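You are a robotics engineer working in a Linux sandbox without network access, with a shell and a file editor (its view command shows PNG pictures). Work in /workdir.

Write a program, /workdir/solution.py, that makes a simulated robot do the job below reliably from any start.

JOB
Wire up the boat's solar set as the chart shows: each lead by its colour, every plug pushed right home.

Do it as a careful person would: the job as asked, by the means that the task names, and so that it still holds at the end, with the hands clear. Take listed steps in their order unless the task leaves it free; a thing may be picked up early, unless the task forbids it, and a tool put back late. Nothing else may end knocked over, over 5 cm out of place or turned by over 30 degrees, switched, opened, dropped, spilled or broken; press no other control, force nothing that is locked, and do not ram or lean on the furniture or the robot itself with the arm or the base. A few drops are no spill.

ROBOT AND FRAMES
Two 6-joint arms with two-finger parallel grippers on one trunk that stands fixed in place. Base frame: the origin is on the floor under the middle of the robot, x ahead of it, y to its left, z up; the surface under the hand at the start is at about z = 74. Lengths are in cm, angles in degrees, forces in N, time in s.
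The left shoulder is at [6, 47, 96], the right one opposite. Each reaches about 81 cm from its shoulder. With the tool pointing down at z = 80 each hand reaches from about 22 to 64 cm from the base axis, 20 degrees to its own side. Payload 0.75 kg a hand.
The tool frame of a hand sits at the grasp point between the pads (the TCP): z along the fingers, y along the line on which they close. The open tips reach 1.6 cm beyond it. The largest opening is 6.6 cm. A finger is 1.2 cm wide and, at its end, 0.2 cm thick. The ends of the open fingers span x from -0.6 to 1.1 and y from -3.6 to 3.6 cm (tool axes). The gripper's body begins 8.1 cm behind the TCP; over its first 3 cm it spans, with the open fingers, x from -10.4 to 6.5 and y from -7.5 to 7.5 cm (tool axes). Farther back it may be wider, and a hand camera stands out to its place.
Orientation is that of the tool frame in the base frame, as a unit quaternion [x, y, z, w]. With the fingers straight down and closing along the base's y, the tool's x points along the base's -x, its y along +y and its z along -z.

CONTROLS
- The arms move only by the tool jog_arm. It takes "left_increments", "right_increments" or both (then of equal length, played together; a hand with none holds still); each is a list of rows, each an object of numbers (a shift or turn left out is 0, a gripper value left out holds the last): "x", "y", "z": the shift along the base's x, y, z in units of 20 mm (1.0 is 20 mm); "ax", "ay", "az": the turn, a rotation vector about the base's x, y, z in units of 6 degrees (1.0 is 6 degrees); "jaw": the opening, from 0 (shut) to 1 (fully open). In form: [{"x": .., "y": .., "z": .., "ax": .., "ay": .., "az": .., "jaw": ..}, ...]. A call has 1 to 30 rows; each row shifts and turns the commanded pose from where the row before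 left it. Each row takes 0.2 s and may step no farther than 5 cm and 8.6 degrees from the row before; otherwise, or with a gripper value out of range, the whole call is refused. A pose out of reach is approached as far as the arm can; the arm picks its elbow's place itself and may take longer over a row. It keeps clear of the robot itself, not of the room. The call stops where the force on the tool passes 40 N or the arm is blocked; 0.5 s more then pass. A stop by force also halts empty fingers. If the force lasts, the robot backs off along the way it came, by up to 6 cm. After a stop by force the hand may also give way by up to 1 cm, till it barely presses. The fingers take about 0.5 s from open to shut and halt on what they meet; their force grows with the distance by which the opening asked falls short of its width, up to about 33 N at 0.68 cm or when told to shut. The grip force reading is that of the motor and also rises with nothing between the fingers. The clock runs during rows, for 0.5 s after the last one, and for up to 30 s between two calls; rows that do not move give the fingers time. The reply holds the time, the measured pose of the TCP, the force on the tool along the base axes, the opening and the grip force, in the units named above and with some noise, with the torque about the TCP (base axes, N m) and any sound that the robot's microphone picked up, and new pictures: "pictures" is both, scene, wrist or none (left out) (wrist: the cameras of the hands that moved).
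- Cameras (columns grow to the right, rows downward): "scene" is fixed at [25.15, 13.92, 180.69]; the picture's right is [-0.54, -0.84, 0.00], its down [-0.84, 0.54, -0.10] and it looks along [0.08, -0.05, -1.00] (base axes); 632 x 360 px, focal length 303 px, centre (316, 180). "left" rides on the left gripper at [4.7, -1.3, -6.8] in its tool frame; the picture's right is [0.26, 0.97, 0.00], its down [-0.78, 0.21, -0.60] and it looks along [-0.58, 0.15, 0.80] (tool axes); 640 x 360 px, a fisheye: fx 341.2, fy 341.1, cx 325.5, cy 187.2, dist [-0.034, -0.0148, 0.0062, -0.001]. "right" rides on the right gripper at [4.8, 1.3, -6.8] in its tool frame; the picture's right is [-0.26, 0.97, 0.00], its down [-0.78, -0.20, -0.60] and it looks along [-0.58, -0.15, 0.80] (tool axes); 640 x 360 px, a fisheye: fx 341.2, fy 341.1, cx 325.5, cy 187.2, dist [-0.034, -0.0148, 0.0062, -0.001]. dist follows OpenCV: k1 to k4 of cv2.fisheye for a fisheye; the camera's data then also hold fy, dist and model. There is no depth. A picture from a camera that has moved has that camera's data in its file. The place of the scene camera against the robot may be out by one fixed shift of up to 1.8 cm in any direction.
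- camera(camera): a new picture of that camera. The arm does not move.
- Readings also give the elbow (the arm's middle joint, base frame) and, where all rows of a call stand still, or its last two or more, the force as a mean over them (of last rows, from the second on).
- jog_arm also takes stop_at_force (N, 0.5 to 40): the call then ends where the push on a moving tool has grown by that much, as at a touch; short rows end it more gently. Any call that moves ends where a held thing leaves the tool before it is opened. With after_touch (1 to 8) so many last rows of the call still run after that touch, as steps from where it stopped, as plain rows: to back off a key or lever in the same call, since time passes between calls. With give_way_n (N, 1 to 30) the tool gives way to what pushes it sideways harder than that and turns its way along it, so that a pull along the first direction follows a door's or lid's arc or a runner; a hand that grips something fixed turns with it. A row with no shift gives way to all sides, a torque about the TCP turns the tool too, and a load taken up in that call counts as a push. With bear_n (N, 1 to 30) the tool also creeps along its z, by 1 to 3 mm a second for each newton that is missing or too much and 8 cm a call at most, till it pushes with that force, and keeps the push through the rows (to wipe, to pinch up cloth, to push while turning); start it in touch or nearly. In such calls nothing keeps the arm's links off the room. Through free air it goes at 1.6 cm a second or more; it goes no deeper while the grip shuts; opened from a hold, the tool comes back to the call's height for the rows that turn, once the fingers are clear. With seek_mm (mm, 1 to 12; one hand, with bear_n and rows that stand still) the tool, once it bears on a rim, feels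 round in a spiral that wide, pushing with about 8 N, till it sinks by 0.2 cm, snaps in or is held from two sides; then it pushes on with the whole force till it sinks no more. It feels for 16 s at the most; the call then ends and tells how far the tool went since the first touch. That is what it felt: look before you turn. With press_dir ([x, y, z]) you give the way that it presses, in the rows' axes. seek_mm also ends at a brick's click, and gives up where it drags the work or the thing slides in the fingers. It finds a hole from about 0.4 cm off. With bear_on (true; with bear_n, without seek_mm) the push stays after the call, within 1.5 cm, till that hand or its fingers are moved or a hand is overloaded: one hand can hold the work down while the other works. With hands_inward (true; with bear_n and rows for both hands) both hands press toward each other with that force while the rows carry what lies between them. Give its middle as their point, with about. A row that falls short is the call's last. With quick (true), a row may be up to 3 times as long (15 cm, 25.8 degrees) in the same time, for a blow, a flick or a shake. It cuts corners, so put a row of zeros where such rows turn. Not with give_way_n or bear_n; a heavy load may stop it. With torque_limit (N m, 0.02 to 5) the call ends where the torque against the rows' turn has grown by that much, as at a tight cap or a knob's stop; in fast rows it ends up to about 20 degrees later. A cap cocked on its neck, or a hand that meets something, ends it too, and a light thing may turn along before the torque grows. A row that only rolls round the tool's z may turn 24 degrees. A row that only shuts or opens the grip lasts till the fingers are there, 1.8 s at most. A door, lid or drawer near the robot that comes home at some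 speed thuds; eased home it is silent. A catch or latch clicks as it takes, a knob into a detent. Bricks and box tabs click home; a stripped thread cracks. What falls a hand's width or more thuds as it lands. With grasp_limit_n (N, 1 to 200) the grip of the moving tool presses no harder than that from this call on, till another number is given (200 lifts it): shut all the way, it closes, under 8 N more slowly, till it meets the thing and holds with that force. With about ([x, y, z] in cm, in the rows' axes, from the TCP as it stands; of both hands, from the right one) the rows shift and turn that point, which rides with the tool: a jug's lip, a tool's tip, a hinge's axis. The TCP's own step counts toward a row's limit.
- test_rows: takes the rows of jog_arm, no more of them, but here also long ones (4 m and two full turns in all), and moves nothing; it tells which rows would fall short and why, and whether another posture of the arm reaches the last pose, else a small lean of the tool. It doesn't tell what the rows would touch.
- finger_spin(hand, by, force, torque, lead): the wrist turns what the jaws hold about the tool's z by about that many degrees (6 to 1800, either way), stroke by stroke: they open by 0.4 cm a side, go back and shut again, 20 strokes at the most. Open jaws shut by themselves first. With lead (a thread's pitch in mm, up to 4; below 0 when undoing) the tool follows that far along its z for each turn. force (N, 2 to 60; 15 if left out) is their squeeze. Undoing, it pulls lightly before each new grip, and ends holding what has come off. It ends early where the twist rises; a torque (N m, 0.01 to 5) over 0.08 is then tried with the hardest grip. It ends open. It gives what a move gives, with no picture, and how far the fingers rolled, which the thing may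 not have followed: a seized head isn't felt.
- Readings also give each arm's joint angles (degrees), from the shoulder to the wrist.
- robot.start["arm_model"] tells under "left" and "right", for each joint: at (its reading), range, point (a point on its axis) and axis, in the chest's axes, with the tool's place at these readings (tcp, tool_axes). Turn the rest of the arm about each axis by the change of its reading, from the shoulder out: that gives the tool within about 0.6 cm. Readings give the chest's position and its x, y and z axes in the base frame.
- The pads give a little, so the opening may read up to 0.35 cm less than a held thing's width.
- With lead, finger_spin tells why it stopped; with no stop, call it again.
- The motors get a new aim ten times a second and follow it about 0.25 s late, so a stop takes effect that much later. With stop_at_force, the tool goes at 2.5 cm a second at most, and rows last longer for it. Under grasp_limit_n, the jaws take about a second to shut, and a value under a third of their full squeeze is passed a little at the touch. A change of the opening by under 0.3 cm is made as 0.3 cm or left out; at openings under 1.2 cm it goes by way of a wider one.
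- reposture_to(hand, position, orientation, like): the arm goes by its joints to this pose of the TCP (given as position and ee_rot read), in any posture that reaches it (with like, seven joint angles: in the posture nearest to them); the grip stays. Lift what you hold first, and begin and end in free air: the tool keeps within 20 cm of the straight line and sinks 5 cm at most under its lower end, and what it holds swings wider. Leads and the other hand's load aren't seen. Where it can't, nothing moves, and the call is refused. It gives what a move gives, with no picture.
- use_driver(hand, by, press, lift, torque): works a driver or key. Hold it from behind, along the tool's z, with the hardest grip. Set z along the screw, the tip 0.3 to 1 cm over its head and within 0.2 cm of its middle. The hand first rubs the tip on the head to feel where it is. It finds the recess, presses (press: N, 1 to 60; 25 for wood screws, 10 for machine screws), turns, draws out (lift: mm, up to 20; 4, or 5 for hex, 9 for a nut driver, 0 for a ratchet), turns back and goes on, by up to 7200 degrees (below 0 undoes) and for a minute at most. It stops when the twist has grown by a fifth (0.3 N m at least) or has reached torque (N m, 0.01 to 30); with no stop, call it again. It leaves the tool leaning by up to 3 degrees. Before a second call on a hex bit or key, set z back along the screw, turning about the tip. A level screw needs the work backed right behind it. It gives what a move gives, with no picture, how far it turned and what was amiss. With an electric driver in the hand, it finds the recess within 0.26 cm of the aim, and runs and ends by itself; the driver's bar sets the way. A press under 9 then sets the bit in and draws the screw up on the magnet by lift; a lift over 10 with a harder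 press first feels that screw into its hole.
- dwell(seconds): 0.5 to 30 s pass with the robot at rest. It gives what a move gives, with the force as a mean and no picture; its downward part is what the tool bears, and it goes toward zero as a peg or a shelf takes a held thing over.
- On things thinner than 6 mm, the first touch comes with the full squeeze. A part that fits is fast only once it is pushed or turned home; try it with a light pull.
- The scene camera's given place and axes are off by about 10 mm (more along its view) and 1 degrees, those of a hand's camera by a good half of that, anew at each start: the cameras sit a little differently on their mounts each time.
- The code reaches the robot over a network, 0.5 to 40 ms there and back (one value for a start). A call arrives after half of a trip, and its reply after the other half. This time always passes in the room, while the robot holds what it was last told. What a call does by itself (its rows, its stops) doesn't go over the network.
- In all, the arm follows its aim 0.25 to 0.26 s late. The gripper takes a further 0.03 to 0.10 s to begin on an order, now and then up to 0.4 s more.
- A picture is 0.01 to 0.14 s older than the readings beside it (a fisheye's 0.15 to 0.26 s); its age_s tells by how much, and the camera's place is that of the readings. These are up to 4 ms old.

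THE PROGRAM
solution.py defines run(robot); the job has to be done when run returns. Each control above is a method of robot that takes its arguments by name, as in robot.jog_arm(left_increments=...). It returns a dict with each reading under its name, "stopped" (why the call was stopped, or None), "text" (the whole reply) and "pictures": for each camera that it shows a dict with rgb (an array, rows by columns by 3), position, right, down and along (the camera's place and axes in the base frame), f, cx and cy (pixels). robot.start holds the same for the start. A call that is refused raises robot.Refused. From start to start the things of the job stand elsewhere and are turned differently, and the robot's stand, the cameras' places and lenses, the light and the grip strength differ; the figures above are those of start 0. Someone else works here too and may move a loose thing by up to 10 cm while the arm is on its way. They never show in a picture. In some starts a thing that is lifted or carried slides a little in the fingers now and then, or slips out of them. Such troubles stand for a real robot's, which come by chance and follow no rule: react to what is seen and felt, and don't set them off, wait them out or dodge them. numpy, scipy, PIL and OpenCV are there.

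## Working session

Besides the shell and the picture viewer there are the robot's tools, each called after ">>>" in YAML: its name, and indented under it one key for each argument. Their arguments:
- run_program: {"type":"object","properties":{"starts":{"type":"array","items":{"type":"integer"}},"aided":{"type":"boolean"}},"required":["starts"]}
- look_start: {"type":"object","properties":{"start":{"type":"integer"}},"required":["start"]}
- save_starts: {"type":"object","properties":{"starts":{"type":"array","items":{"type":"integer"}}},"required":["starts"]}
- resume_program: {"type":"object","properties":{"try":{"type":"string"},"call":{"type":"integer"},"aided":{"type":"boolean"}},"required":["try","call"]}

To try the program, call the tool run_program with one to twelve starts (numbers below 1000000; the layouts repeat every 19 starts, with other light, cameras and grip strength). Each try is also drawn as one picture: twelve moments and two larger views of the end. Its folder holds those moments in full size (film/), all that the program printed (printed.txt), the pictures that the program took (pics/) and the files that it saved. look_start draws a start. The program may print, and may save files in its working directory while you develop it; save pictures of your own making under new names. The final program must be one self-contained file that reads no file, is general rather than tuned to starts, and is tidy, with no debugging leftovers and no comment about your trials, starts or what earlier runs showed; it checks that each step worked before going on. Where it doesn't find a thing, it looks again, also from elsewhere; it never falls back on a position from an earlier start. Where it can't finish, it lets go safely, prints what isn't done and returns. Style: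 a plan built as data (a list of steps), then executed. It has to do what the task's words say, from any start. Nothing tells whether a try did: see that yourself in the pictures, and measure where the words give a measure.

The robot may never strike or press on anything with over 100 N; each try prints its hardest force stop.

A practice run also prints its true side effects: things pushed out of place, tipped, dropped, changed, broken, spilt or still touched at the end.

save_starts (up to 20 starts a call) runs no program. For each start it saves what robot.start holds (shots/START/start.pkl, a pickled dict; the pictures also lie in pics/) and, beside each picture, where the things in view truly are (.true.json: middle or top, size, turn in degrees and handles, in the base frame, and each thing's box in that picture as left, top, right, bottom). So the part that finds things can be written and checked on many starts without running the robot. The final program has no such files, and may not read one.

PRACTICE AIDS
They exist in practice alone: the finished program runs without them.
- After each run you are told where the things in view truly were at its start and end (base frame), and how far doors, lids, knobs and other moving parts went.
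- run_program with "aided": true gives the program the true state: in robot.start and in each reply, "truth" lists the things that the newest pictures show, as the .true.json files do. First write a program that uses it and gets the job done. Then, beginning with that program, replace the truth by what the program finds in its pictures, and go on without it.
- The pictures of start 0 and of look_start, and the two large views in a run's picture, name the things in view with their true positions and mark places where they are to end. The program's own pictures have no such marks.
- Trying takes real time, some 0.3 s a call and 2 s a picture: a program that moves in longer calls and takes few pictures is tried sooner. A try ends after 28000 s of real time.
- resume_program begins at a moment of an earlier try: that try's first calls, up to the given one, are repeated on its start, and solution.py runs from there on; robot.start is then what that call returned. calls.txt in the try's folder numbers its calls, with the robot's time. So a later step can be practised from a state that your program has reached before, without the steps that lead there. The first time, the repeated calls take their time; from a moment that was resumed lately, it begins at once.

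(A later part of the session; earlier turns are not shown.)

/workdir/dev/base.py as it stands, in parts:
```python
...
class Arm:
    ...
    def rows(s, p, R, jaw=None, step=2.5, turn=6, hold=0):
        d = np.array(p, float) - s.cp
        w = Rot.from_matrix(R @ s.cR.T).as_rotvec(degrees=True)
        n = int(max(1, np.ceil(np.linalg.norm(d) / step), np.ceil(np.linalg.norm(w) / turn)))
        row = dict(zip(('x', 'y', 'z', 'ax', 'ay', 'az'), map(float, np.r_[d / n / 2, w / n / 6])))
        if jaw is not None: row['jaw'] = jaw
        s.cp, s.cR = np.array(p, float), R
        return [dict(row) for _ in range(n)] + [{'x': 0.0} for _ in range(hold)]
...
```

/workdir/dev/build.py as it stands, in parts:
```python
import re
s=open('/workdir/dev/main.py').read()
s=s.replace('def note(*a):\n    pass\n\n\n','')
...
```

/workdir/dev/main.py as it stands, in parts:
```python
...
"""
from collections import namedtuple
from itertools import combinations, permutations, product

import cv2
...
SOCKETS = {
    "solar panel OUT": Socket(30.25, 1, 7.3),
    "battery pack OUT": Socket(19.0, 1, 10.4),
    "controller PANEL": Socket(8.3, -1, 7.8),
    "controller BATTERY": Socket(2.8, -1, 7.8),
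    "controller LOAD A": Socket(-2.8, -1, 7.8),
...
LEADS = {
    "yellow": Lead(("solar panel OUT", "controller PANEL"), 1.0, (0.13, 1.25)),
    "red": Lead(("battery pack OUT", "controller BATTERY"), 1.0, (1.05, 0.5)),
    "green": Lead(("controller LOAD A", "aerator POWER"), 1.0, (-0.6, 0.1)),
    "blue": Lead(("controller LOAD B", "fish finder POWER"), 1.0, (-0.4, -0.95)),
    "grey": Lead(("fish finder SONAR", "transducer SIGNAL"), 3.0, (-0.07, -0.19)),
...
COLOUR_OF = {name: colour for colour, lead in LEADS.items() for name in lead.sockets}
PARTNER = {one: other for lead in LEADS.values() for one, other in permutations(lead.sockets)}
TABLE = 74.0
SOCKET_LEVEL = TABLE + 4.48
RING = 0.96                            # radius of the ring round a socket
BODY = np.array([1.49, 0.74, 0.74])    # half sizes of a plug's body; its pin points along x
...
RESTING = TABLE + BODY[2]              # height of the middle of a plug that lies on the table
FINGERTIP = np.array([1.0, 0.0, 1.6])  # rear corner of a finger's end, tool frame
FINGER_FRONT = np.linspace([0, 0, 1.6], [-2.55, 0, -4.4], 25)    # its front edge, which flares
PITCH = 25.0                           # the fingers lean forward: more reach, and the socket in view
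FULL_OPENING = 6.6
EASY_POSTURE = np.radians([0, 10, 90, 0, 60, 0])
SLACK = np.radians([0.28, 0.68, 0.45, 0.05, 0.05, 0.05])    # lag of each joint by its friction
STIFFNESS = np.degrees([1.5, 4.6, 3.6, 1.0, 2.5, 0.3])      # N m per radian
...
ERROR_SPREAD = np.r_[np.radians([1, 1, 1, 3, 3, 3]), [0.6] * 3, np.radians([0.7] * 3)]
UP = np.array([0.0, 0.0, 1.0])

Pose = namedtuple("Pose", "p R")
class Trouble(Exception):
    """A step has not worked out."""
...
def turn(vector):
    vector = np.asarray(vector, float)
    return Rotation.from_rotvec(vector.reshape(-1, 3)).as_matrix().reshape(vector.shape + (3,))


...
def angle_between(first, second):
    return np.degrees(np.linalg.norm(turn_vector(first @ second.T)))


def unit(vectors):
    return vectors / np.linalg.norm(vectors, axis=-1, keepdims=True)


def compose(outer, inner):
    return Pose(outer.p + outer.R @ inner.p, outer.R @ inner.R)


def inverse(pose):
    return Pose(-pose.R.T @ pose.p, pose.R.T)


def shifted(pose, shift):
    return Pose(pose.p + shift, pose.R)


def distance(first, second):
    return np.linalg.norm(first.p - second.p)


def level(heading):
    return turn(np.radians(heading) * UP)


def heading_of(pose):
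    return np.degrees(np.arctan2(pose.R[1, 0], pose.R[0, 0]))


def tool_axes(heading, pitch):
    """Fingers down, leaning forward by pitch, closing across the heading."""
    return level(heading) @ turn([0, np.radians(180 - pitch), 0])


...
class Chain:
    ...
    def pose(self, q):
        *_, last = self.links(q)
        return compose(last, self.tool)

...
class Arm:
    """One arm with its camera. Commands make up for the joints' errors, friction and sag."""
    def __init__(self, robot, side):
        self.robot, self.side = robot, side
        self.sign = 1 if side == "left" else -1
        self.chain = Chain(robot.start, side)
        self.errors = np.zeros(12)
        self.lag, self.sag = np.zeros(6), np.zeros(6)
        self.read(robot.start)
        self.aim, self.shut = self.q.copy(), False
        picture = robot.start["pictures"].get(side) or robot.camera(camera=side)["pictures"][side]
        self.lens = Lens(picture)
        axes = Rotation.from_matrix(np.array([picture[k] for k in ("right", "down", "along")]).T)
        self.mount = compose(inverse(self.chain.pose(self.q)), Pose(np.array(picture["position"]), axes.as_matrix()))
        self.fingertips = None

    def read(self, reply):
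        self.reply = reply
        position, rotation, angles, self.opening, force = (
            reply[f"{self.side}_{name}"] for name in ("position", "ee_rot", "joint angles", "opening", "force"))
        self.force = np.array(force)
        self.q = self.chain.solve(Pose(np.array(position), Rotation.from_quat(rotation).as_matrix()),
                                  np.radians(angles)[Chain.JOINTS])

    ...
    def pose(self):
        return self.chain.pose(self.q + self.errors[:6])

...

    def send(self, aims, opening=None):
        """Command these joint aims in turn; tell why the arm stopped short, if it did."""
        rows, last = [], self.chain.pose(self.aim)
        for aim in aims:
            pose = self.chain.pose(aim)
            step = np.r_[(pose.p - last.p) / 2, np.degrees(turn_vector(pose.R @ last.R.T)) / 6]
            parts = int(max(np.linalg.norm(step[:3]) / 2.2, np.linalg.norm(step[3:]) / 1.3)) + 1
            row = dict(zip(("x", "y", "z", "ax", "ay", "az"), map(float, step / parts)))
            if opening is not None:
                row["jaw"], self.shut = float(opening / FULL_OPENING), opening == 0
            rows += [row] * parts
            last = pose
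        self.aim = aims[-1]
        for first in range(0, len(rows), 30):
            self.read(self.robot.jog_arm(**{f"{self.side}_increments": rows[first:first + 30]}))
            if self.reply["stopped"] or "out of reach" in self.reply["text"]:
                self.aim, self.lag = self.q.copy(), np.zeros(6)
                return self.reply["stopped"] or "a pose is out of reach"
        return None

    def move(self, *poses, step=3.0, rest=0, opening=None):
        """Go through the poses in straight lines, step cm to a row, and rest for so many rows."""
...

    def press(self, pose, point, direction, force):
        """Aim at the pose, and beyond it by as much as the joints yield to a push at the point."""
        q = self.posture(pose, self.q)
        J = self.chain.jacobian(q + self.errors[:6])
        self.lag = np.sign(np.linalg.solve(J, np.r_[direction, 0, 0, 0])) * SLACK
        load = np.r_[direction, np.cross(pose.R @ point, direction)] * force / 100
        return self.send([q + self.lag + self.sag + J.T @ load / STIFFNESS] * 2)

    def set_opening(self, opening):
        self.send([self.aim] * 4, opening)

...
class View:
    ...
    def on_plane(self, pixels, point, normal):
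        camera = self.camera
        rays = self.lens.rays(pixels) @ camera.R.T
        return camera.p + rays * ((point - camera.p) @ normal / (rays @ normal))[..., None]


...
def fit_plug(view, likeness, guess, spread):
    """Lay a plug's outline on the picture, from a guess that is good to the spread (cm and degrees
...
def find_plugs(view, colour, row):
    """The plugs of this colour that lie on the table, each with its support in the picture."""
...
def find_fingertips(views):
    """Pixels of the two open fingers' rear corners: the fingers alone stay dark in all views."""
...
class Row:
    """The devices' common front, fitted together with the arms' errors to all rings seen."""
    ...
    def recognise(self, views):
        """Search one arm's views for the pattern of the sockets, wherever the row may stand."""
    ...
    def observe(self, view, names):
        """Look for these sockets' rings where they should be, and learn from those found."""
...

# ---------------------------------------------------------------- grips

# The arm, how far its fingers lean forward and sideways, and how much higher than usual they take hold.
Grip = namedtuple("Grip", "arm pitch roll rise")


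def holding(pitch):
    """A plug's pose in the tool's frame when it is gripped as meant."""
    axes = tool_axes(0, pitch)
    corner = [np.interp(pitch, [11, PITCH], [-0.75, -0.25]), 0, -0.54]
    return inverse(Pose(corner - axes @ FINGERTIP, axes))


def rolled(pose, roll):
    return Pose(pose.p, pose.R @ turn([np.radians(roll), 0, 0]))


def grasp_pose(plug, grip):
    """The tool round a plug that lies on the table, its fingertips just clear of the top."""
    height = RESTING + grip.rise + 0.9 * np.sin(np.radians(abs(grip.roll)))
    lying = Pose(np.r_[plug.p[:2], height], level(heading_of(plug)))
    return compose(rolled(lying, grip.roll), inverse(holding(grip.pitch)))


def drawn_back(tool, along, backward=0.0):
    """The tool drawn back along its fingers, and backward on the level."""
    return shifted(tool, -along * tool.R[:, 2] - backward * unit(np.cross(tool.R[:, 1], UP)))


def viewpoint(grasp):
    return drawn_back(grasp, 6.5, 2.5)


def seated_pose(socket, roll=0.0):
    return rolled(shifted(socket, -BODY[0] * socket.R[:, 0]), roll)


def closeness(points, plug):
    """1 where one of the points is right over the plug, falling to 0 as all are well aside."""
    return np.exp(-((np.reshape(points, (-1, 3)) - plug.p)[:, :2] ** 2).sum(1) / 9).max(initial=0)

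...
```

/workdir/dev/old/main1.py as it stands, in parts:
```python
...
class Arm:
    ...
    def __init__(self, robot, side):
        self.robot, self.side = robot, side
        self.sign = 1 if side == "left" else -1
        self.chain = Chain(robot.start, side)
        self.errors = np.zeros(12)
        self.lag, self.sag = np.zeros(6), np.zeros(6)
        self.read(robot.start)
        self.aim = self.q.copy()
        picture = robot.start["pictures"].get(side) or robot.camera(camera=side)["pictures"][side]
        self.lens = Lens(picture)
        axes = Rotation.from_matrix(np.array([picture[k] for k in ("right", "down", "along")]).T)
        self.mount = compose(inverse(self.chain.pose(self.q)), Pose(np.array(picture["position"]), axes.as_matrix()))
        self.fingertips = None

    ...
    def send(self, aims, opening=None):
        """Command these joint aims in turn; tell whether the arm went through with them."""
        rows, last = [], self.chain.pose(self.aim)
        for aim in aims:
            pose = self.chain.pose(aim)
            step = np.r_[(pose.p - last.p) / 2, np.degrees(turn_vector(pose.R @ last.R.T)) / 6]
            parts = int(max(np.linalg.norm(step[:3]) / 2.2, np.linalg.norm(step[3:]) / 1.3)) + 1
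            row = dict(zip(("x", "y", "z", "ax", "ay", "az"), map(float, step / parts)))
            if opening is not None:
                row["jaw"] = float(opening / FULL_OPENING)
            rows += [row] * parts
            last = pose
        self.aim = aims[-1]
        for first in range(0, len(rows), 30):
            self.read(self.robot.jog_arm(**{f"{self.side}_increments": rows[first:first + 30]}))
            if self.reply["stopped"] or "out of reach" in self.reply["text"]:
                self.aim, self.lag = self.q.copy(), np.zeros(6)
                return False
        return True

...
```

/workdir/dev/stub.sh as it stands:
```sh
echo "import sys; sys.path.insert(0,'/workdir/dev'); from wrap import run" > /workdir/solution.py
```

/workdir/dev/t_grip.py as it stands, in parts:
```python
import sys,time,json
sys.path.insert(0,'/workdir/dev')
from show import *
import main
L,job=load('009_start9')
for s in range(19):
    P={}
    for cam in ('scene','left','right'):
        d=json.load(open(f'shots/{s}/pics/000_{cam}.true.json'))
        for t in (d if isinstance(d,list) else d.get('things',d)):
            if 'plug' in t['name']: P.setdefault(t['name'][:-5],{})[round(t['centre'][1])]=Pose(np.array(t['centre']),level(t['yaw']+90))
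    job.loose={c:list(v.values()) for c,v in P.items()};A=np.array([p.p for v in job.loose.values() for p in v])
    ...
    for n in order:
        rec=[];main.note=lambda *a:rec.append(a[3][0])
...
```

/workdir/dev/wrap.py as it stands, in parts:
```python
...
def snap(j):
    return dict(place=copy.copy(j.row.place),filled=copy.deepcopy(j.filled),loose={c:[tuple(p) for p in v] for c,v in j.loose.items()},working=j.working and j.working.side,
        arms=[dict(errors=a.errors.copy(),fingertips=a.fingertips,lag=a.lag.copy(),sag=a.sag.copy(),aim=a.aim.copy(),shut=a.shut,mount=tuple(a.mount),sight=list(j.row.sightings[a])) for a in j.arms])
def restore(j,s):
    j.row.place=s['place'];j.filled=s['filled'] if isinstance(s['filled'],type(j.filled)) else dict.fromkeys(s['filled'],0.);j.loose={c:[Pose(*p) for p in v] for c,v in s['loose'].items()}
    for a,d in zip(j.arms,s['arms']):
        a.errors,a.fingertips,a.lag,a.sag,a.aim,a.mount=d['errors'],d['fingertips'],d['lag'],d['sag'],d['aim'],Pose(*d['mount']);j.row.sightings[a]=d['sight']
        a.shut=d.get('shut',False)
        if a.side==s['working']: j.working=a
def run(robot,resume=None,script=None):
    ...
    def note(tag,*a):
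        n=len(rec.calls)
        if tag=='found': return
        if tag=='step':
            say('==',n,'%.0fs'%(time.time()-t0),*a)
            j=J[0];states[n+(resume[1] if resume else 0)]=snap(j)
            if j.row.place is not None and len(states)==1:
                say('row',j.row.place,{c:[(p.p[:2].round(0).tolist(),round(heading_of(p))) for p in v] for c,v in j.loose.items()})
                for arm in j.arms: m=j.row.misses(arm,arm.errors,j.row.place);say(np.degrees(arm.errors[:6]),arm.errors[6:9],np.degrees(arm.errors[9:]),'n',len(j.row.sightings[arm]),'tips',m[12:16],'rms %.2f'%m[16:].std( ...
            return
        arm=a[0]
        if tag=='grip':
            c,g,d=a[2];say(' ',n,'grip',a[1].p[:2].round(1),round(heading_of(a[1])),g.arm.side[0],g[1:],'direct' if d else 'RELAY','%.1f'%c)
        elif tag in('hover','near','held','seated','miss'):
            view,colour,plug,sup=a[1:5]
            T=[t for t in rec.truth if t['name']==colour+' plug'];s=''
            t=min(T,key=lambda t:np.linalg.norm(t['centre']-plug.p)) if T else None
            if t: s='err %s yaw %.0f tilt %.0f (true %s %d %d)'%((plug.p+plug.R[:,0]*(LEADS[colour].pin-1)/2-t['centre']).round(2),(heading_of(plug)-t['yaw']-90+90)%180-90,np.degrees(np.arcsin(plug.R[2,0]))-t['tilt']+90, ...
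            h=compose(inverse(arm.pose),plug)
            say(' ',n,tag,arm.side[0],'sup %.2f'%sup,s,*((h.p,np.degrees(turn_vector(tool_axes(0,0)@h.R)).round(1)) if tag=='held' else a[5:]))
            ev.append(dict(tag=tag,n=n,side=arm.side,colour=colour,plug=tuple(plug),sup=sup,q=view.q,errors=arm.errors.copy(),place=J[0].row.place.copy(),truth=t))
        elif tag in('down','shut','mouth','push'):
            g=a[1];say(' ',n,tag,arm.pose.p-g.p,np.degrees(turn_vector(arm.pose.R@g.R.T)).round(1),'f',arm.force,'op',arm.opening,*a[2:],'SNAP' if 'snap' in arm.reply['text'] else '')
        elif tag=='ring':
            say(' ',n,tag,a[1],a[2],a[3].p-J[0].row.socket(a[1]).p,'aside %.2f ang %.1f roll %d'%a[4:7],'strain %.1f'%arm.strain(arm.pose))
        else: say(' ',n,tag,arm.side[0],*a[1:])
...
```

```bash
cd /workdir; python3 - <<'E'
s=open('dev/main.py').read()
def rep(a,b,n=1):
    global s
    assert s.count(a)==n,(s.count(a),a)
    s=s.replace(a,b)

# refusals
rep('''            self.read(self.robot.jog_arm(**{f"{self.side}_increments": rows[first:first + 30]}))
            if self.reply["stopped"] or "out of reach" in self.reply["text"]:
                self.aim, self.lag = self.q.copy(), np.zeros(6)
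                return self.reply["stopped"] or "a pose is out of reach"
        return None
''','''            stopped = self.jog(rows[first:first + 30])
            if stopped:
                self.aim, self.lag = self.q.copy(), np.zeros(6)
                return stopped
        return None
''')
rep('''    def send(self, aims, opening=None):
''','''    def jog(self, rows):
        try:
            self.read(self.robot.jog_arm(**{f"{self.side}_increments": rows}))
        except self.robot.Refused as refusal:
            return f"the move is refused ({refusal})"
        return "a pose is out of reach" if "out of reach" in self.reply["text"] else self.reply["stopped"]

    def send(self, aims, opening=None):
''')
rep('''        position, rotation, angles, self.opening, force = (
            reply[f"{self.side}_{name}"] for name in ("position", "ee_rot", "joint angles", "opening", "force"))
        self.force = np.array(force)
''','''        position, rotation, angles, self.opening = (
            reply[f"{self.side}_{name}"] for name in ("position", "ee_rot", "joint angles", "opening"))
''')
rep("        self.aim, self.shut = self.q.copy(), False\n","        self.aim = self.q.copy()\n")
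rep('''row["jaw"], self.shut = float(opening / FULL_OPENING), opening == 0''','''row["jaw"] = float(opening / FULL_OPENING)''')
rep('''    def press(self, pose, point, direction, force):
        """Aim at the pose, and beyond it by as much as the joints yield to a push at the point."""
''','''    def press(self, pose, point, direction, force):
        """Aim at the pose, and beyond it by as much as the joints yield to a push at the point;
        tell whether something snapped."""
''')
rep('''        return self.send([q + self.lag + self.sag + J.T @ load / STIFFNESS] * 2)
''','''        self.send([q + self.lag + self.sag + J.T @ load / STIFFNESS] * 2)
        return "snap" in self.reply["text"]
''')
i=s.index('# ---------------------------------------------------------------- grips')
s=s[:i]+'''# ---------------------------------------------------------------- grips

# The arm, how far its fingers lean forward and sideways, and where they take hold against the usual place.
Grip = namedtuple("Grip", "arm pitch roll offset")
USUAL = (0.0, 0.0, 0.0)
ROUND_A_CABLE = ((0.0, 0.0, 0.35), (0.9, 0.0, 0.35), (-0.5, 0.0, 0.35))


def holding(pitch):
    """A plug's pose in the tool's frame when it is gripped as meant."""
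    axes = tool_axes(0, pitch)
    corner = [np.interp(pitch, [11, PITCH], [-0.75, -0.25]), 0, -0.54]
    return inverse(Pose(corner - axes @ FINGERTIP, axes))


def rolled(pose, roll):
    return Pose(pose.p, pose.R @ turn([np.radians(roll), 0, 0]))


def grasp_pose(plug, grip):
    """The tool round a plug that lies on the table, its fingertips just clear of the top."""
    axes = level(heading_of(plug))
    middle = np.r_[plug.p[:2], RESTING + 0.9 * np.sin(np.radians(abs(grip.roll)))]
    return compose(rolled(Pose(middle + axes @ grip.offset, axes), grip.roll), inverse(holding(grip.pitch)))


def drawn_back(tool, along, backward=0.0):
    """The tool drawn back along its fingers, and backward on the level."""
    return shifted(tool, -along * tool.R[:, 2] - backward * unit(np.cross(tool.R[:, 1], UP)))


def seated_pose(socket, roll):
    return rolled(shifted(socket, -BODY[0] * socket.R[:, 0]), roll)


def finger_edges(opening):
    """The outer front edges of the open fingers, which flare sideways as they do forward."""
    outward = np.outer(opening / 2 + 0.2 - FINGER_FRONT[:, 0], [0, 1, 0])
    return np.vstack([FINGER_FRONT + outward, FINGER_FRONT - outward])


def closeness(points, plug):
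    """1 where one of the points is right over the plug, falling to 0 as all are well aside."""
    return np.exp(-((np.reshape(points, (-1, 3)) - plug.p)[:, :2] ** 2).sum(1) / 9).max(initial=0)


def cheapest(options):
    """Of tuples that begin with a cost, the rest of the cheapest."""
    return min(options, key=lambda option: option[0])[1:]


# ---------------------------------------------------------------- the job

class Job:
    def __init__(self, robot):
        self.arms = [Arm(robot, "left"), Arm(robot, "right")]
        self.row = Row(self.arms)
        self.loose = {colour: [] for colour in LEADS}    # plugs last seen on the table
        self.lost_at = {}                                # where to begin a search, by colour
        self.tried = {name: [] for name in SOCKETS}      # grips tried on each socket's plug
        self.filled = set()
        self.working = self.arms[0]
        self.carrying = None                             # the socket whose plug is in the hand, and the grip

    # -------- getting about

    def park(self, arm):
        here = arm.pose
        arm.move(shifted(here, max(90 - here.p[2], 0) * UP),
                 Pose(np.array([32, arm.sign * 44, 98]), tool_axes(0, 10)), step=4, opening=FULL_OPENING)

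    def use(self, arm):
        if self.working is not arm:
            self.park(self.working)
        self.working = arm

    def travel(self, arm, goal, **how):
        """Over the cables and the plugs in their sockets to a pose, and come to rest there."""
        self.use(arm)
        here = arm.pose
        if np.linalg.norm((goal.p - here.p)[:2]) > 4:
            height = max(83.5, min(here.p[2], goal.p[2]))
            arm.move(*(shifted(pose, max(height - pose.p[2], 0) * UP) for pose in (here, goal)), **how)
        arm.move(goal, rest=2, **how)

    def before_row(self, gap, left, height):
        """The place so far in front of the devices and to the left of the controller's middle."""
        axes = level(self.row.place[2])
        return Pose(np.r_[self.row.place[:2], height] + axes @ [-gap, left, 0], axes)

    def clearance(self, tool, edges, height=TALLEST):
        """How near these edges of the fingers come to the front of a device so high."""
        points = tool.p + edges @ tool.R.T
        return self.row.gap(points[points[:, 2] < TABLE + height]).min(initial=np.inf)

    def viewpoint(self, grasp):
        """Where the open hand stands to look at a plug before it comes down on it."""
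        tool = drawn_back(grasp, 6.5, 2.5)
        cramped = max(1 - self.clearance(tool, finger_edges(FULL_OPENING)), 0)
        return shifted(tool, -cramped * level(self.row.place[2])[:, 0])

    def look(self, arm):
        view = arm.look()
        rings = self.row.observe(view, [name for name in SOCKETS if name not in self.filled])
        return view, rings

    # -------- finding things

    def survey(self):
        """Find the row of sockets and the plugs, calibrating each arm on the way."""
        self.park(self.arms[1])
        for arm in self.arms:
            self.use(arm)
            views = self.find_row(arm)
            for view in views:
                self.row.observe(view, SOCKETS)
            for offset, heading in ((11, -15), (29, 10)):
                spot = self.before_row(14, arm.sign * offset - 3, 85)
                self.travel(arm, Pose(spot.p, tool_axes(arm.sign * heading, PITCH)))
                views.append(self.look(arm)[0])
            for colour in LEADS:
                self.remember(colour, [one for view in views for one in find_plugs(view, colour, self.row)])

    def find_row(self, arm):
        """Look along the table from on high till the sockets are recognised; gives the views."""
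        self.park(arm)
        views = []
        for x, y, z, pitch in LOOKOUTS:
            arm.move(Pose(np.array([x, arm.sign * y, z]), tool_axes(0, pitch)), rest=3)
            views.append(arm.look())
            if len(views) >= 3:
                arm.fingertips = find_fingertips(views)
                if self.row.recognise(views):
                    return views
        raise Trouble("the sockets are not to be seen")

    def still_loose(self, colour):
        return len(set(LEADS[colour].sockets) - self.filled)

    def remember(self, colour, found):
        """Keep the likeliest of the plugs found and remembered; tell whether all of them are sure."""
        kept = []
        for plug, support in sorted(found + [(plug, 0.65) for plug in self.loose[colour]], key=lambda one: -one[1]):
            if len(kept) < self.still_loose(colour) and all(distance(plug, other) > 2 for other, _ in kept):
                kept.append((plug, support))
        self.loose[colour] = [plug for plug, _ in kept]
        return sum(support > 0.7 for _, support in kept) == self.still_loose(colour)

    def forget(self, colour, plug):
        self.loose[colour] = [other for other in self.loose[colour] if distance(other, plug) > 2]
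        self.lost_at[colour] = plug.p

    def search(self, name):
        """Sweep the table for the loose plugs of this socket's lead, the likeliest places first."""
        colour, found = COLOUR_OF[name], []
        around = self.lost_at.get(colour, self.before_row(9, SOCKETS[name].left, RESTING).p)
        spots = [self.before_row(gap, left, 90).p for left in np.arange(-52, 50, 11.0) for gap in (15, 26)]
        spots.sort(key=lambda spot: np.linalg.norm(spot + [9, 0, 0] - around))
        for spot in [spot for spot in spots if abs(spot[1]) < 58][:12]:
            arm = self.arms[0] if spot[1] > 0 else self.arms[1]
            self.travel(arm, Pose(spot, tool_axes(0, 10)), opening=FULL_OPENING)
            found += find_plugs(self.look(arm)[0], colour, self.row)
            self.loose[colour] = []
            note('search', arm, spot, len(found))
            if self.remember(colour, found):
                break
        if not found:
            raise Trouble(f"no loose {colour} plug is to be seen")

    def plug_for(self, name):
        """Of the lead's loose plugs, the one on this socket's side."""
        towards = self.row.socket(name).p - self.row.socket(PARTNER[name]).p
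        return max(self.loose[COLOUR_OF[name]], key=lambda plug: plug.p @ towards, default=None)

    # -------- choosing an order and a grip

    def cable_track(self, name):
        """Where the cable will hang from this socket, as far as the middle of its lead."""
        socket, other = self.row.socket(name), self.row.socket(PARTNER[name])
        share = np.linspace(0, 0.5, 20)[:, None]
        depth = 2 * BODY[0] + (60 - 0.9 * distance(other, socket)) * share * (1 - share)
        return socket.p - depth * socket.R[:, 0] + (other.p - socket.p) * share ** 2 * (3 - 2 * share)

    def best_order(self):
        """The sockets lead by lead, so that few cables come to hang over plugs still to be fetched."""
        plugs = {name: self.plug_for(name) for name in SOCKETS}
        overhang = {(one, later): closeness(self.cable_track(one), plugs[later]) if plugs[later] else 0
                    for one, later in permutations(SOCKETS, 2)}

        def bother(order):
            way = np.abs(np.diff([SOCKETS[name].left for name in ("transducer SIGNAL",) + order])).sum()
            return sum(overhang[pair] for pair in combinations(order, 2)) + way / 500
        orders = (sum(pairs, ()) for leads in permutations(LEADS.values())
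                  for pairs in product(*(permutations(lead.sockets) for lead in leads)))
        return min(orders, key=bother)

    def seating(self, arm, held, name):
        """The strain of bringing a held plug into a socket, and the roll about its pin that eases it most."""
        socket, options = self.row.socket(name), []
        for roll in -arm.sign * np.arange(0, 21, 5):
            home = compose(seated_pose(socket, roll), inverse(held))
            start = shifted(home, -(LEADS[COLOUR_OF[name]].pin + 3.5) * socket.R[:, 0])
            cramped = max(0.3 - self.clearance(home, FINGER_FRONT, SOCKETS[name].height), 0)
            options.append((max(arm.strain(home), arm.strain(start)) + 40 * cramped + abs(roll) / 10, roll))
        return min(options)

    def choose_grip(self, plug, name):
        """The easiest grip, and whether it serves for the socket too or only to lay the plug better."""
        tried = self.tried[name]
        onward = {(arm, pitch): self.seating(arm, holding(pitch), name)[0]
                  for arm, pitch in product(self.arms, PITCHES)}
        by_stages = min(onward.values()) + 5 - 2 * len(tried)
        options = []
        for arm, pitch, roll in product(self.arms, PITCHES + (0,), (0, -8, 8, -16, 16, -24, 24)):
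            rest = onward.get((arm, pitch), np.inf)
            direct = rest < by_stages
            offset = USUAL if direct or not tried else ROUND_A_CABLE[len(tried) % len(ROUND_A_CABLE)]
            grip = Grip(arm, pitch, roll, offset)
            grasp = grasp_pose(plug, grip)
            strain = max(arm.strain(grasp), arm.strain(self.viewpoint(grasp)))
            cramped = max(0.5 - self.clearance(grasp, finger_edges(2.3)), 0)
            dislike = (PITCH - pitch) / 14 + abs(roll) / 6 + tried.count(grip) / 2
            options.append((strain + 4 * cramped + dislike + min(rest, by_stages), grip, direct))
        note('grip', name, plug, min(options, key=lambda option: option[0]))
        return cheapest(options)

    # -------- one plug

    def connect(self, name):
        """Fetch the plug that belongs in this socket and push it in, by stages if it lies awkwardly."""
        if name in self.filled:
            return
        for _ in range(3):
            plug, grip, direct = self.approach(name)
            self.tried[name].append(grip)
            held = self.pick(plug, grip, name)
            if direct:
                self.insert(grip.arm, held, name)
                return
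            self.lay_down(name, grip)
            self.tried[name].clear()
        raise Trouble("the plug does not come to lie within easy reach")

    def approach(self, name):
        """Bring a hand over the plug, following it if it has been moved; gives the plug and its grip."""
        colour = COLOUR_OF[name]
        for _ in range(5):
            if len(self.loose[colour]) < self.still_loose(colour):
                self.search(name)
            expected = self.plug_for(name)
            grip, direct = self.choose_grip(expected, name)
            self.travel(grip.arm, self.viewpoint(grasp_pose(expected, grip)), opening=FULL_OPENING)
            view, _ = self.look(grip.arm)
            found = find_plugs(view, colour, self.row)
            self.forget(colour, expected)
            self.remember(colour, found)
            for plug, _ in found:
                if distance(plug, expected) < 2.5 and angle_between(plug.R, expected.R) < 20:
                    note('hover', grip.arm, view, colour, plug, _)
                    return plug, grip, direct
            note('miss', grip.arm, view, colour, expected, 0)
        raise Trouble("the plug is not where it was seen")

    def pick(self, plug, grip, name):
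        """Take a plug off the table; gives its pose in the tool's frame."""
        arm, colour, grasp = grip.arm, COLOUR_OF[name], grasp_pose(plug, grip)
        arm.set_opening(0)    # come down shut and open over the plug, to part the cables that hang there
        arm.move(drawn_back(grasp, 5.5))
        arm.move(drawn_back(grasp, 2.0), step=1.5)
        arm.set_opening(3.2)
        view, _ = self.look(arm)
        plug, support = fit_plug(view, view.likeness(colour), plug, [0.3, 0.3, 0.05, 1, 1, 8])
        note('near', arm, view, colour, plug, support)
        if support < 0.4:
            raise Trouble("the plug is not under the fingers")
        grasp = grasp_pose(plug, grip)
        arm.move(drawn_back(grasp, 1.6), rest=2, opening=2.3)
        for gap in (0.9, 0.35, 0.0):
            arm.move(drawn_back(grasp, gap), step=1)
        note('down', arm, grasp)
        if arm.pose.p[2] > grasp.p[2] + 0.35:
            raise Trouble("something lies under the fingers")
        held = compose(inverse(arm.pose), plug)
        arm.set_opening(0)
        note('shut', arm, grasp)
        self.check_grip(arm)
        self.forget(colour, plug)
        self.carrying = name, grip
        arm.move(drawn_back(arm.pose, 3), step=1)
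        return Pose(held.p * [1, 0, 1], holding(grip.pitch).R)

    @staticmethod
    def check_grip(arm):
        if not NARROWEST < arm.opening < WIDEST:
            raise Trouble(f"the fingers stand {arm.opening:.1f} cm apart, so they hold no plug squarely")

    @staticmethod
    def find_held(view, colour, held):
        """Where the plug sits between the fingers now; it may have slid or tipped."""
        tool, likeness = view.arm.pose, view.likeness(colour)
        before = compose(tool, held)
        best, most = fit_plug(view, likeness, before, [0.1, 0.04, 0.05, 0.5, 0.5, 0.5])
        needed = most + 0.1
        for slide, drop, tip in product((0, -0.5, 0.5), (0, 0.4), (0, 12, -12)):
            guess = compose(before, Pose(np.array([slide, 0, -drop]), turn([0, np.radians(tip), 0])))
            plug, support = fit_plug(view, likeness, guess, [0.4, 0.04, 0.3, 0.5, 6, 0.5])
            if support > max(most, needed):
                best, most = plug, support
        note('held', view.arm, view, colour, best, most)
        if most < 0.35:
            raise Trouble("the plug is not to be made out between the fingers")
        return compose(inverse(tool), best)

    def insert(self, arm, held, name):
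        """Line the held plug up with its socket by sight, push it home and let go."""
        colour, as_taken = COLOUR_OF[name], held
        pin, socket = LEADS[colour].pin, self.row.socket(name)
        _, roll = self.seating(arm, held, name)
        home = compose(seated_pose(socket, roll), inverse(held))
        self.travel(arm, shifted(home, -(pin + 3.5) * socket.R[:, 0]), step=2)
        for nudge in (0, 0, 0.2, -0.2):
            for _ in range(3):
                arm.move(shifted(home, -(pin + 2.2) * socket.R[:, 0]), step=1, rest=2)
                self.check_grip(arm)
                view, rings = self.look(arm)
                held = self.find_held(view, colour, held)
                socket = self.row.socket(name)
                if name in rings:
                    socket = Pose(view.on_plane(rings[name], socket.p, socket.R[:, 0]), socket.R)
                home = compose(shifted(seated_pose(socket, roll), nudge * UP), inverse(held))
                slide, _, rise = (held.p - as_taken.p) @ as_taken.R
                if (slide > 0.6 or rise < -0.5 or angle_between(held.R, as_taken.R) > 14
                        or self.clearance(home, FINGER_FRONT, SOCKETS[name].height) < 0.1 or arm.strain(home) > 5):
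                    raise Trouble("the plug has slipped too far in the fingers")
                aside = np.linalg.norm(np.cross(home.p - arm.pose.p, socket.R[:, 0]))
                note('ring', arm, name, name in rings, socket, aside, angle_between(home.R, arm.pose.R), roll)
                if aside < 0.5 and angle_between(home.R, arm.pose.R) < 4:
                    break
            for gap in (1.4, 0.9, 0.5, 0.2):
                arm.move(shifted(home, -(pin + gap) * socket.R[:, 0]))
            note('mouth', arm, shifted(home, -(pin + 0.2) * socket.R[:, 0]))
            if self.push(arm, home, held, pin):
                self.filled.add(name)
                self.let_go(arm)
                return
            arm.move(arm.pose)
            arm.move(shifted(home, -(pin + 3) * socket.R[:, 0]), step=0.7)
        raise Trouble("the plug does not click in")

    @staticmethod
    def push(arm, home, held, pin):
        """Push a plug straight on into its socket, ever harder; tell whether it clicked."""
        axis = compose(home, held).R[:, 0]
        force, left = 0, (home.p - arm.pose.p) @ axis
        while force <= 32:
            snapped = arm.press(shifted(home, (0.25 - left) * axis), held.p, axis, force)
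            note('push', arm, home, force)
            if snapped:
                return True
            before, left = left, (home.p - arm.pose.p) @ axis
            if before - left < 0.12:
                force += 4
            on_the_rim = force > 16 and left > pin - 0.4
            if on_the_rim or left < -0.6 or arm.opening < NARROWEST:
                break
        return False

    def let_go(self, arm):
        """Take the load off, open a little and draw the fingers out."""
        self.carrying = None
        with suppress(Trouble):
            arm.move(arm.pose)
        arm.set_opening(2.6)
        arm.move(drawn_back(arm.pose, 4.5), step=1.5)

    def lay_down(self, name, grip):
        """Lay the held plug on a free place in front of its socket, within its cable's reach."""
        arm, colour = grip.arm, COLOUR_OF[name]
        taken = [plug.p for plugs in self.loose.values() for plug in plugs]
        taken += [point for other in self.filled for point in self.cable_track(other)]
        options = []
        for gap, aside in product((7, 10, 13), range(-15, 16, 3)):
            spot = self.before_row(gap, SOCKETS[name].left + aside, RESTING)
            taut = max(distance(spot, self.row.socket(PARTNER[name])) - CABLE_REACH, 0)
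            strain = arm.strain(grasp_pose(spot, grip))
            options.append((strain + 2 * taut + 4 * closeness(taken, spot) + (gap + abs(aside)) / 6, spot))
        spot, = cheapest(options)
        note('lay', arm, spot.p)
        grasp = grasp_pose(spot, grip)
        withdrawal = max(LEADS[colour].pin + 4 - self.row.gap(arm.pose.p), 0)
        arm.move(shifted(arm.pose, -withdrawal * spot.R[:, 0]), step=1)
        self.travel(arm, drawn_back(grasp, 3), step=2)
        arm.move(drawn_back(grasp, 0.2), step=1)
        self.loose[colour].insert(0, spot)
        self.let_go(arm)

    def press_home(self, name):
        """Feel for a plug in its socket and press till it gives no more; tell whether it is there."""
        socket, options = self.row.socket(name), []
        for arm, pitch in product(self.arms, PITCHES):
            strain, roll = self.seating(arm, holding(pitch), name)
            options.append((strain + (PITCH - pitch) / 14, arm, holding(pitch), roll))
        arm, held, roll = cheapest(options)
        axis, out, clicked = socket.R[:, 0], 0, name in self.filled
        for _ in range(6):
            grasp = compose(shifted(seated_pose(socket, roll), -out * axis), inverse(held))
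            self.travel(arm, drawn_back(grasp, 3.5), opening=2.6)
            for gap in (1.8, 0.6, 0.0):
                arm.move(drawn_back(grasp, gap), step=1)
            arm.set_opening(0)
            note('shut', arm, grasp)
            taken, there = arm.pose, arm.opening > NARROWEST
            for force in (8, 16, 20, 24, 28):
                if there and (force <= 16 or not clicked):
                    clicked |= arm.press(shifted(arm.pose, 0.25 * axis), held.p, axis, force)
                    note('push', arm, grasp, force)
            given = (arm.pose.p - taken.p) @ axis
            self.let_go(arm)
            if there and out == 0 and abs(given) < 0.25:
                return True
            out = 0 if there else out + 1.5
            if out > LEADS[COLOUR_OF[name]].pin:
                return False
        return clicked

    def secure(self, name):
        """Make sure that a plug is right home, and put it in anew if it is not there."""
        if name in self.filled and not self.press_home(name):
            print(f"The {COLOUR_OF[name]} plug has come out of {name}.")
            self.filled.remove(name)
        self.connect(name)

    def recover(self):
        """Get the working hand empty and up; a plug that it has lost may hang in its socket."""
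        arm = self.working
        name, grip = self.carrying or (None, None)
        with suppress(Trouble):
            if name and arm.opening > 0.25:
                self.lay_down(name, grip)
                return
            if name:
                self.lost_at[COLOUR_OF[name]] = arm.pose.p
                if distance(arm.pose, self.row.socket(name)) < LEADS[COLOUR_OF[name]].pin + 5:
                    self.let_go(arm)
                    if self.press_home(name):
                        self.filled.add(name)
                    return
        with suppress(Trouble):
            self.let_go(self.working)

    def clear(self):
        for arm in sorted(self.arms, key=lambda arm: arm is not self.working):
            self.park(arm)


# ---------------------------------------------------------------- the plan

def make_plan(job):
    """Every plug into its socket, then once along the row to press each again, then the hands away."""
    order = job.best_order()
    along_row = sorted(order, key=lambda name: SOCKETS[name].left, reverse=SOCKETS[order[-1]].left > 0)
    return [("connect", name) for name in order] + [("secure", name) for name in along_row]


def execute(job, plan):
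    """Do the steps in turn, each anew after trouble; tell whether all of them were done."""
    done = 0
    for action, *details in plan:
        note('step', action, details)
        for _ in range(TRIES):
            try:
                getattr(job, action)(*details)
                done += 1
                break
            except Trouble as trouble:
                print(f"{' '.join([action, *details])}: {trouble}")
                job.recover()
    return done == len(plan)


def note(*a):
    pass


def run(robot):
    job = Job(robot)
    if execute(job, [("survey",)]):
        execute(job, make_plan(job))
    if not execute(job, [("clear",)]):
        print("Not done: the hands are not clear.")
    for name in SOCKETS:
        if name not in job.filled:
            print(f"Not done: the {COLOUR_OF[name]} plug is not in {name}.")
'''
rep("from collections import namedtuple\n","from collections import namedtuple\nfrom contextlib import suppress\n")
rep('''FULL_OPENING = 6.6
''','''PITCHES = (PITCH, 18, 11)              # the leans that serve to push a plug in
FULL_OPENING = 6.6
NARROWEST, WIDEST = 1.15, 1.65         # the opening with a plug held squarely
''')
rep('''RING = 0.96 ''','''TALLEST = max(socket.height for socket in SOCKETS.values())
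CABLE_REACH = 25.0                     # how far a plug may lie from the socket of its other end
RING = 0.96 ''')
rep('''UP = np.array([0.0, 0.0, 1.0])
''','''# Where a hand looks for the devices from: x, y to its own side, z and pitch.
LOOKOUTS = ((31, 37, 94, 12), (29, 23, 94, 10), (30, 8, 94, 12),
            (30, 2, 94, 25), (38, 16, 92, 25), (38, 30, 92, 25), (28, 44, 96, 30))
TRIES = 9
UP = np.array([0.0, 0.0, 1.0])
''')
rep('''    """Every plug into its socket, then once along the row to press each again, then the hands away."""''','''    """Every plug into its socket, then once along the row to press each again."""''')
open('dev/main.py','w').write(s)
w=open('dev/wrap.py').read()
w=w.replace("shut=a.shut,","").replace("        a.shut=d.get('shut',False)\n","").replace("'f',arm.force","'f',arm.reply[arm.side+'_force']")
open('dev/wrap.py','w').write(w)
t=open('dev/t_grip.py').read().replace(",n,[])",",n)")
open('dev/t_grip.py','w').write(t)
E
python3 dev/t_grip.py 2>&1 | cut -c1-230
```

```text
0 [49. 10.] gre/SIG:r11=1 gre/SON:r18=0 blu/B:r25=2 blu/POW:r25=0 gre/POW:r25=0 gre/A:l25=0 red/BAT:l25=0 red/OUT:l18=0 yel/PAN:l11=2 yel/OUT:l11=2 0.0 0.1
1 [54. 18.] gre/SON:r25=0 gre/SIG:r25=0 blu/B:l25=0 blu/POW:r25=0 gre/POW:l25=2 gre/A:l25=0 red/OUT:l18=0 red/BAT:l25=0 yel/PAN:l11=1 yel/OUT:l11=1 0.0 0.1
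2 [53. 10.] gre/SON:r25=0 gre/SIG:r18=0 blu/POW:r25=0 blu/B:r25=3 gre/POW:r25+8=2 gre/A:l25=0 red/BAT:l25=0 red/OUT:l25=0 yel/PAN:l18=0 yel/OUT:l11=1 0.0 0.1
3 [54. 10.] gre/SIG:r18=0 gre/SON:r25=0 blu/POW:r25=0 blu/B:r25=5 gre/POW:r25+8=3 gre/A:l25=0 red/BAT:l18=0 red/OUT:l18=0 yel/PAN:l18=1 yel/OUT:l18=1 0.0 0.1
4 [50.  6.] gre/SON:r11=1 gre/SIG:r11=1 blu/POW:r25=0 blu/B:r25+8=2 gre/POW:r25+8=1 gre/A:l25=0 red/BAT:l25=0 red/OUT:l18=0 yel/PAN:l11=1 yel/OUT:l11=1 0.0 0.1
5 [49. 11.] gre/SIG:r18=0 gre/SON:r25=0 blu/POW:r25=0 blu/B:l25-8=2 gre/POW:r25+16=3 gre/A:l25=0 red/BAT:l18=0 red/OUT:l18=1 yel/PAN:l18=0 yel/OUT:l11=1 0.0 0.1
6 [54.  5.] gre/SON:r11=1 gre/SIG:r11=1 blu/POW:r25=0 blu/B:r25=2 gre/POW:r25=1 gre/A:l25=2 red/BAT:l25=1 red/OUT:l18=0 yel/PAN:l18=0 yel/OUT:l11=1 0.0 0.1
7 [57.  8.] gre/SIG:r25=0 gre/SON:r25=0 gre/POW:r25=1 gre/A:l25=2 blu/B:r25=6 blu/POW:r18=0 red/OUT:l25=0 red/BAT:l25=0 yel/PAN:l18=0 yel/OUT:l18=0 0.0 0.1
8 [54.  6.] gre/SIG:r18=0 gre/SON:r25=0 gre/POW:r25=0 gre/A:l25=2 blu/B:r25=3 blu/POW:r18=0 red/BAT:l25=0 red/OUT:l18=0 yel/PAN:l18=0 yel/OUT:l18=0 0.0 0.1
9 [55.  8.] gre/SIG:r18=0 gre/SON:r25=0 blu/B:r25=4 blu/POW:r25=0 gre/POW:r25+16=3 gre/A:l25=1 red/BAT:l25=0 red/OUT:l18=0 yel/PAN:l11=1 yel/OUT:l18=1 0.0 0.1
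10 [52.  6.] blu/B:r25=2 blu/POW:r25=0 gre/SON:r11=1 gre/SIG:r18=1 gre/POW:r25=2 gre/A:l25=1 red/BAT:l25=0 red/OUT:l18=0 yel/PAN:l11=1 yel/OUT:l11=1 0.0 0.1
11 [55.  0.] gre/SIG:r11=1 gre/SON:r11=1 gre/POW:r25=0 gre/A:r25=2 blu/POW:r25=0 blu/B:r25=0 red/BAT:l25=2 red/OUT:l25=0 yel/PAN:l25=0 yel/OUT:l18=0 0.0 0.1
12 [53. -2.] gre/SIG:r11=1 gre/SON:r11=1 blu/POW:r25=0 blu/B:r25=0 gre/POW:r25=0 gre/A:r25+16=3 red/OUT:l25=0 red/BAT:r25=3 yel/PAN:l18=2 yel/OUT:l11=1 0.0 0.1
13 [48. -2.] blu/B:r18=0 blu/POW:r18=1 gre/SON:r18=0 gre/SIG:r11=1 gre/POW:r25=0 gre/A:r25+16=3 red/BAT:l25=1 red/OUT:l25=0 yel/PAN:l25=0 yel/OUT:l18=0 0.0 0.1
14 [52.  0.] gre/SIG:r11=1 gre/SON:r18=0 gre/POW:r25=0 gre/A:r25=1 blu/B:r25=0 blu/POW:r18=0 red/BAT:l25=1 red/OUT:l25=0 yel/PAN:l18=0 yel/OUT:l11=1 0.0 0.1
15 [54. 12.] gre/SON:r11=1 gre/SIG:r11=1 blu/POW:r25=0 blu/B:l25-16=5 gre/POW:r25+8=2 gre/A:l25=0 red/BAT:l25=0 red/OUT:l25=0 yel/PAN:l18=0 yel/OUT:l11=1 0.0 0.1
16 [53. 12.] gre/SIG:r18=0 gre/SON:r25=0 gre/POW:r25+24=4 gre/A:l25=0 blu/B:l25-8=3 blu/POW:r25=0 red/BAT:l18=0 red/OUT:l18=0 yel/PAN:l11=1 yel/OUT:l18=1 0.0 0.1
17 [56. 11.] gre/SIG:r25=0 gre/SON:r25=0 blu/B:l25-16=6 blu/POW:r25=0 gre/POW:r25+8=4 gre/A:l25=1 red/BAT:l18=0 red/OUT:l18=1 yel/PAN:l11=1 yel/OUT:l11=1 0.0 0.1
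18 [52.  1.] gre/POW:r25=0 gre/A:r25=2 blu/B:r18=2 blu/POW:r18=1 gre/SIG:r11=1 gre/SON:r18=0 red/BAT:l25=1 red/OUT:l25=0 yel/PAN:l18=1 yel/OUT:l18=0 0.0 0.1
```

```bash
cd /workdir; sed -i 's/(0, -8, 8, -16, 16, -24, 24)/(0, -8, 8, -16, 16)/' dev/main.py; sh dev/stub.sh
```

```text
(no output)
```

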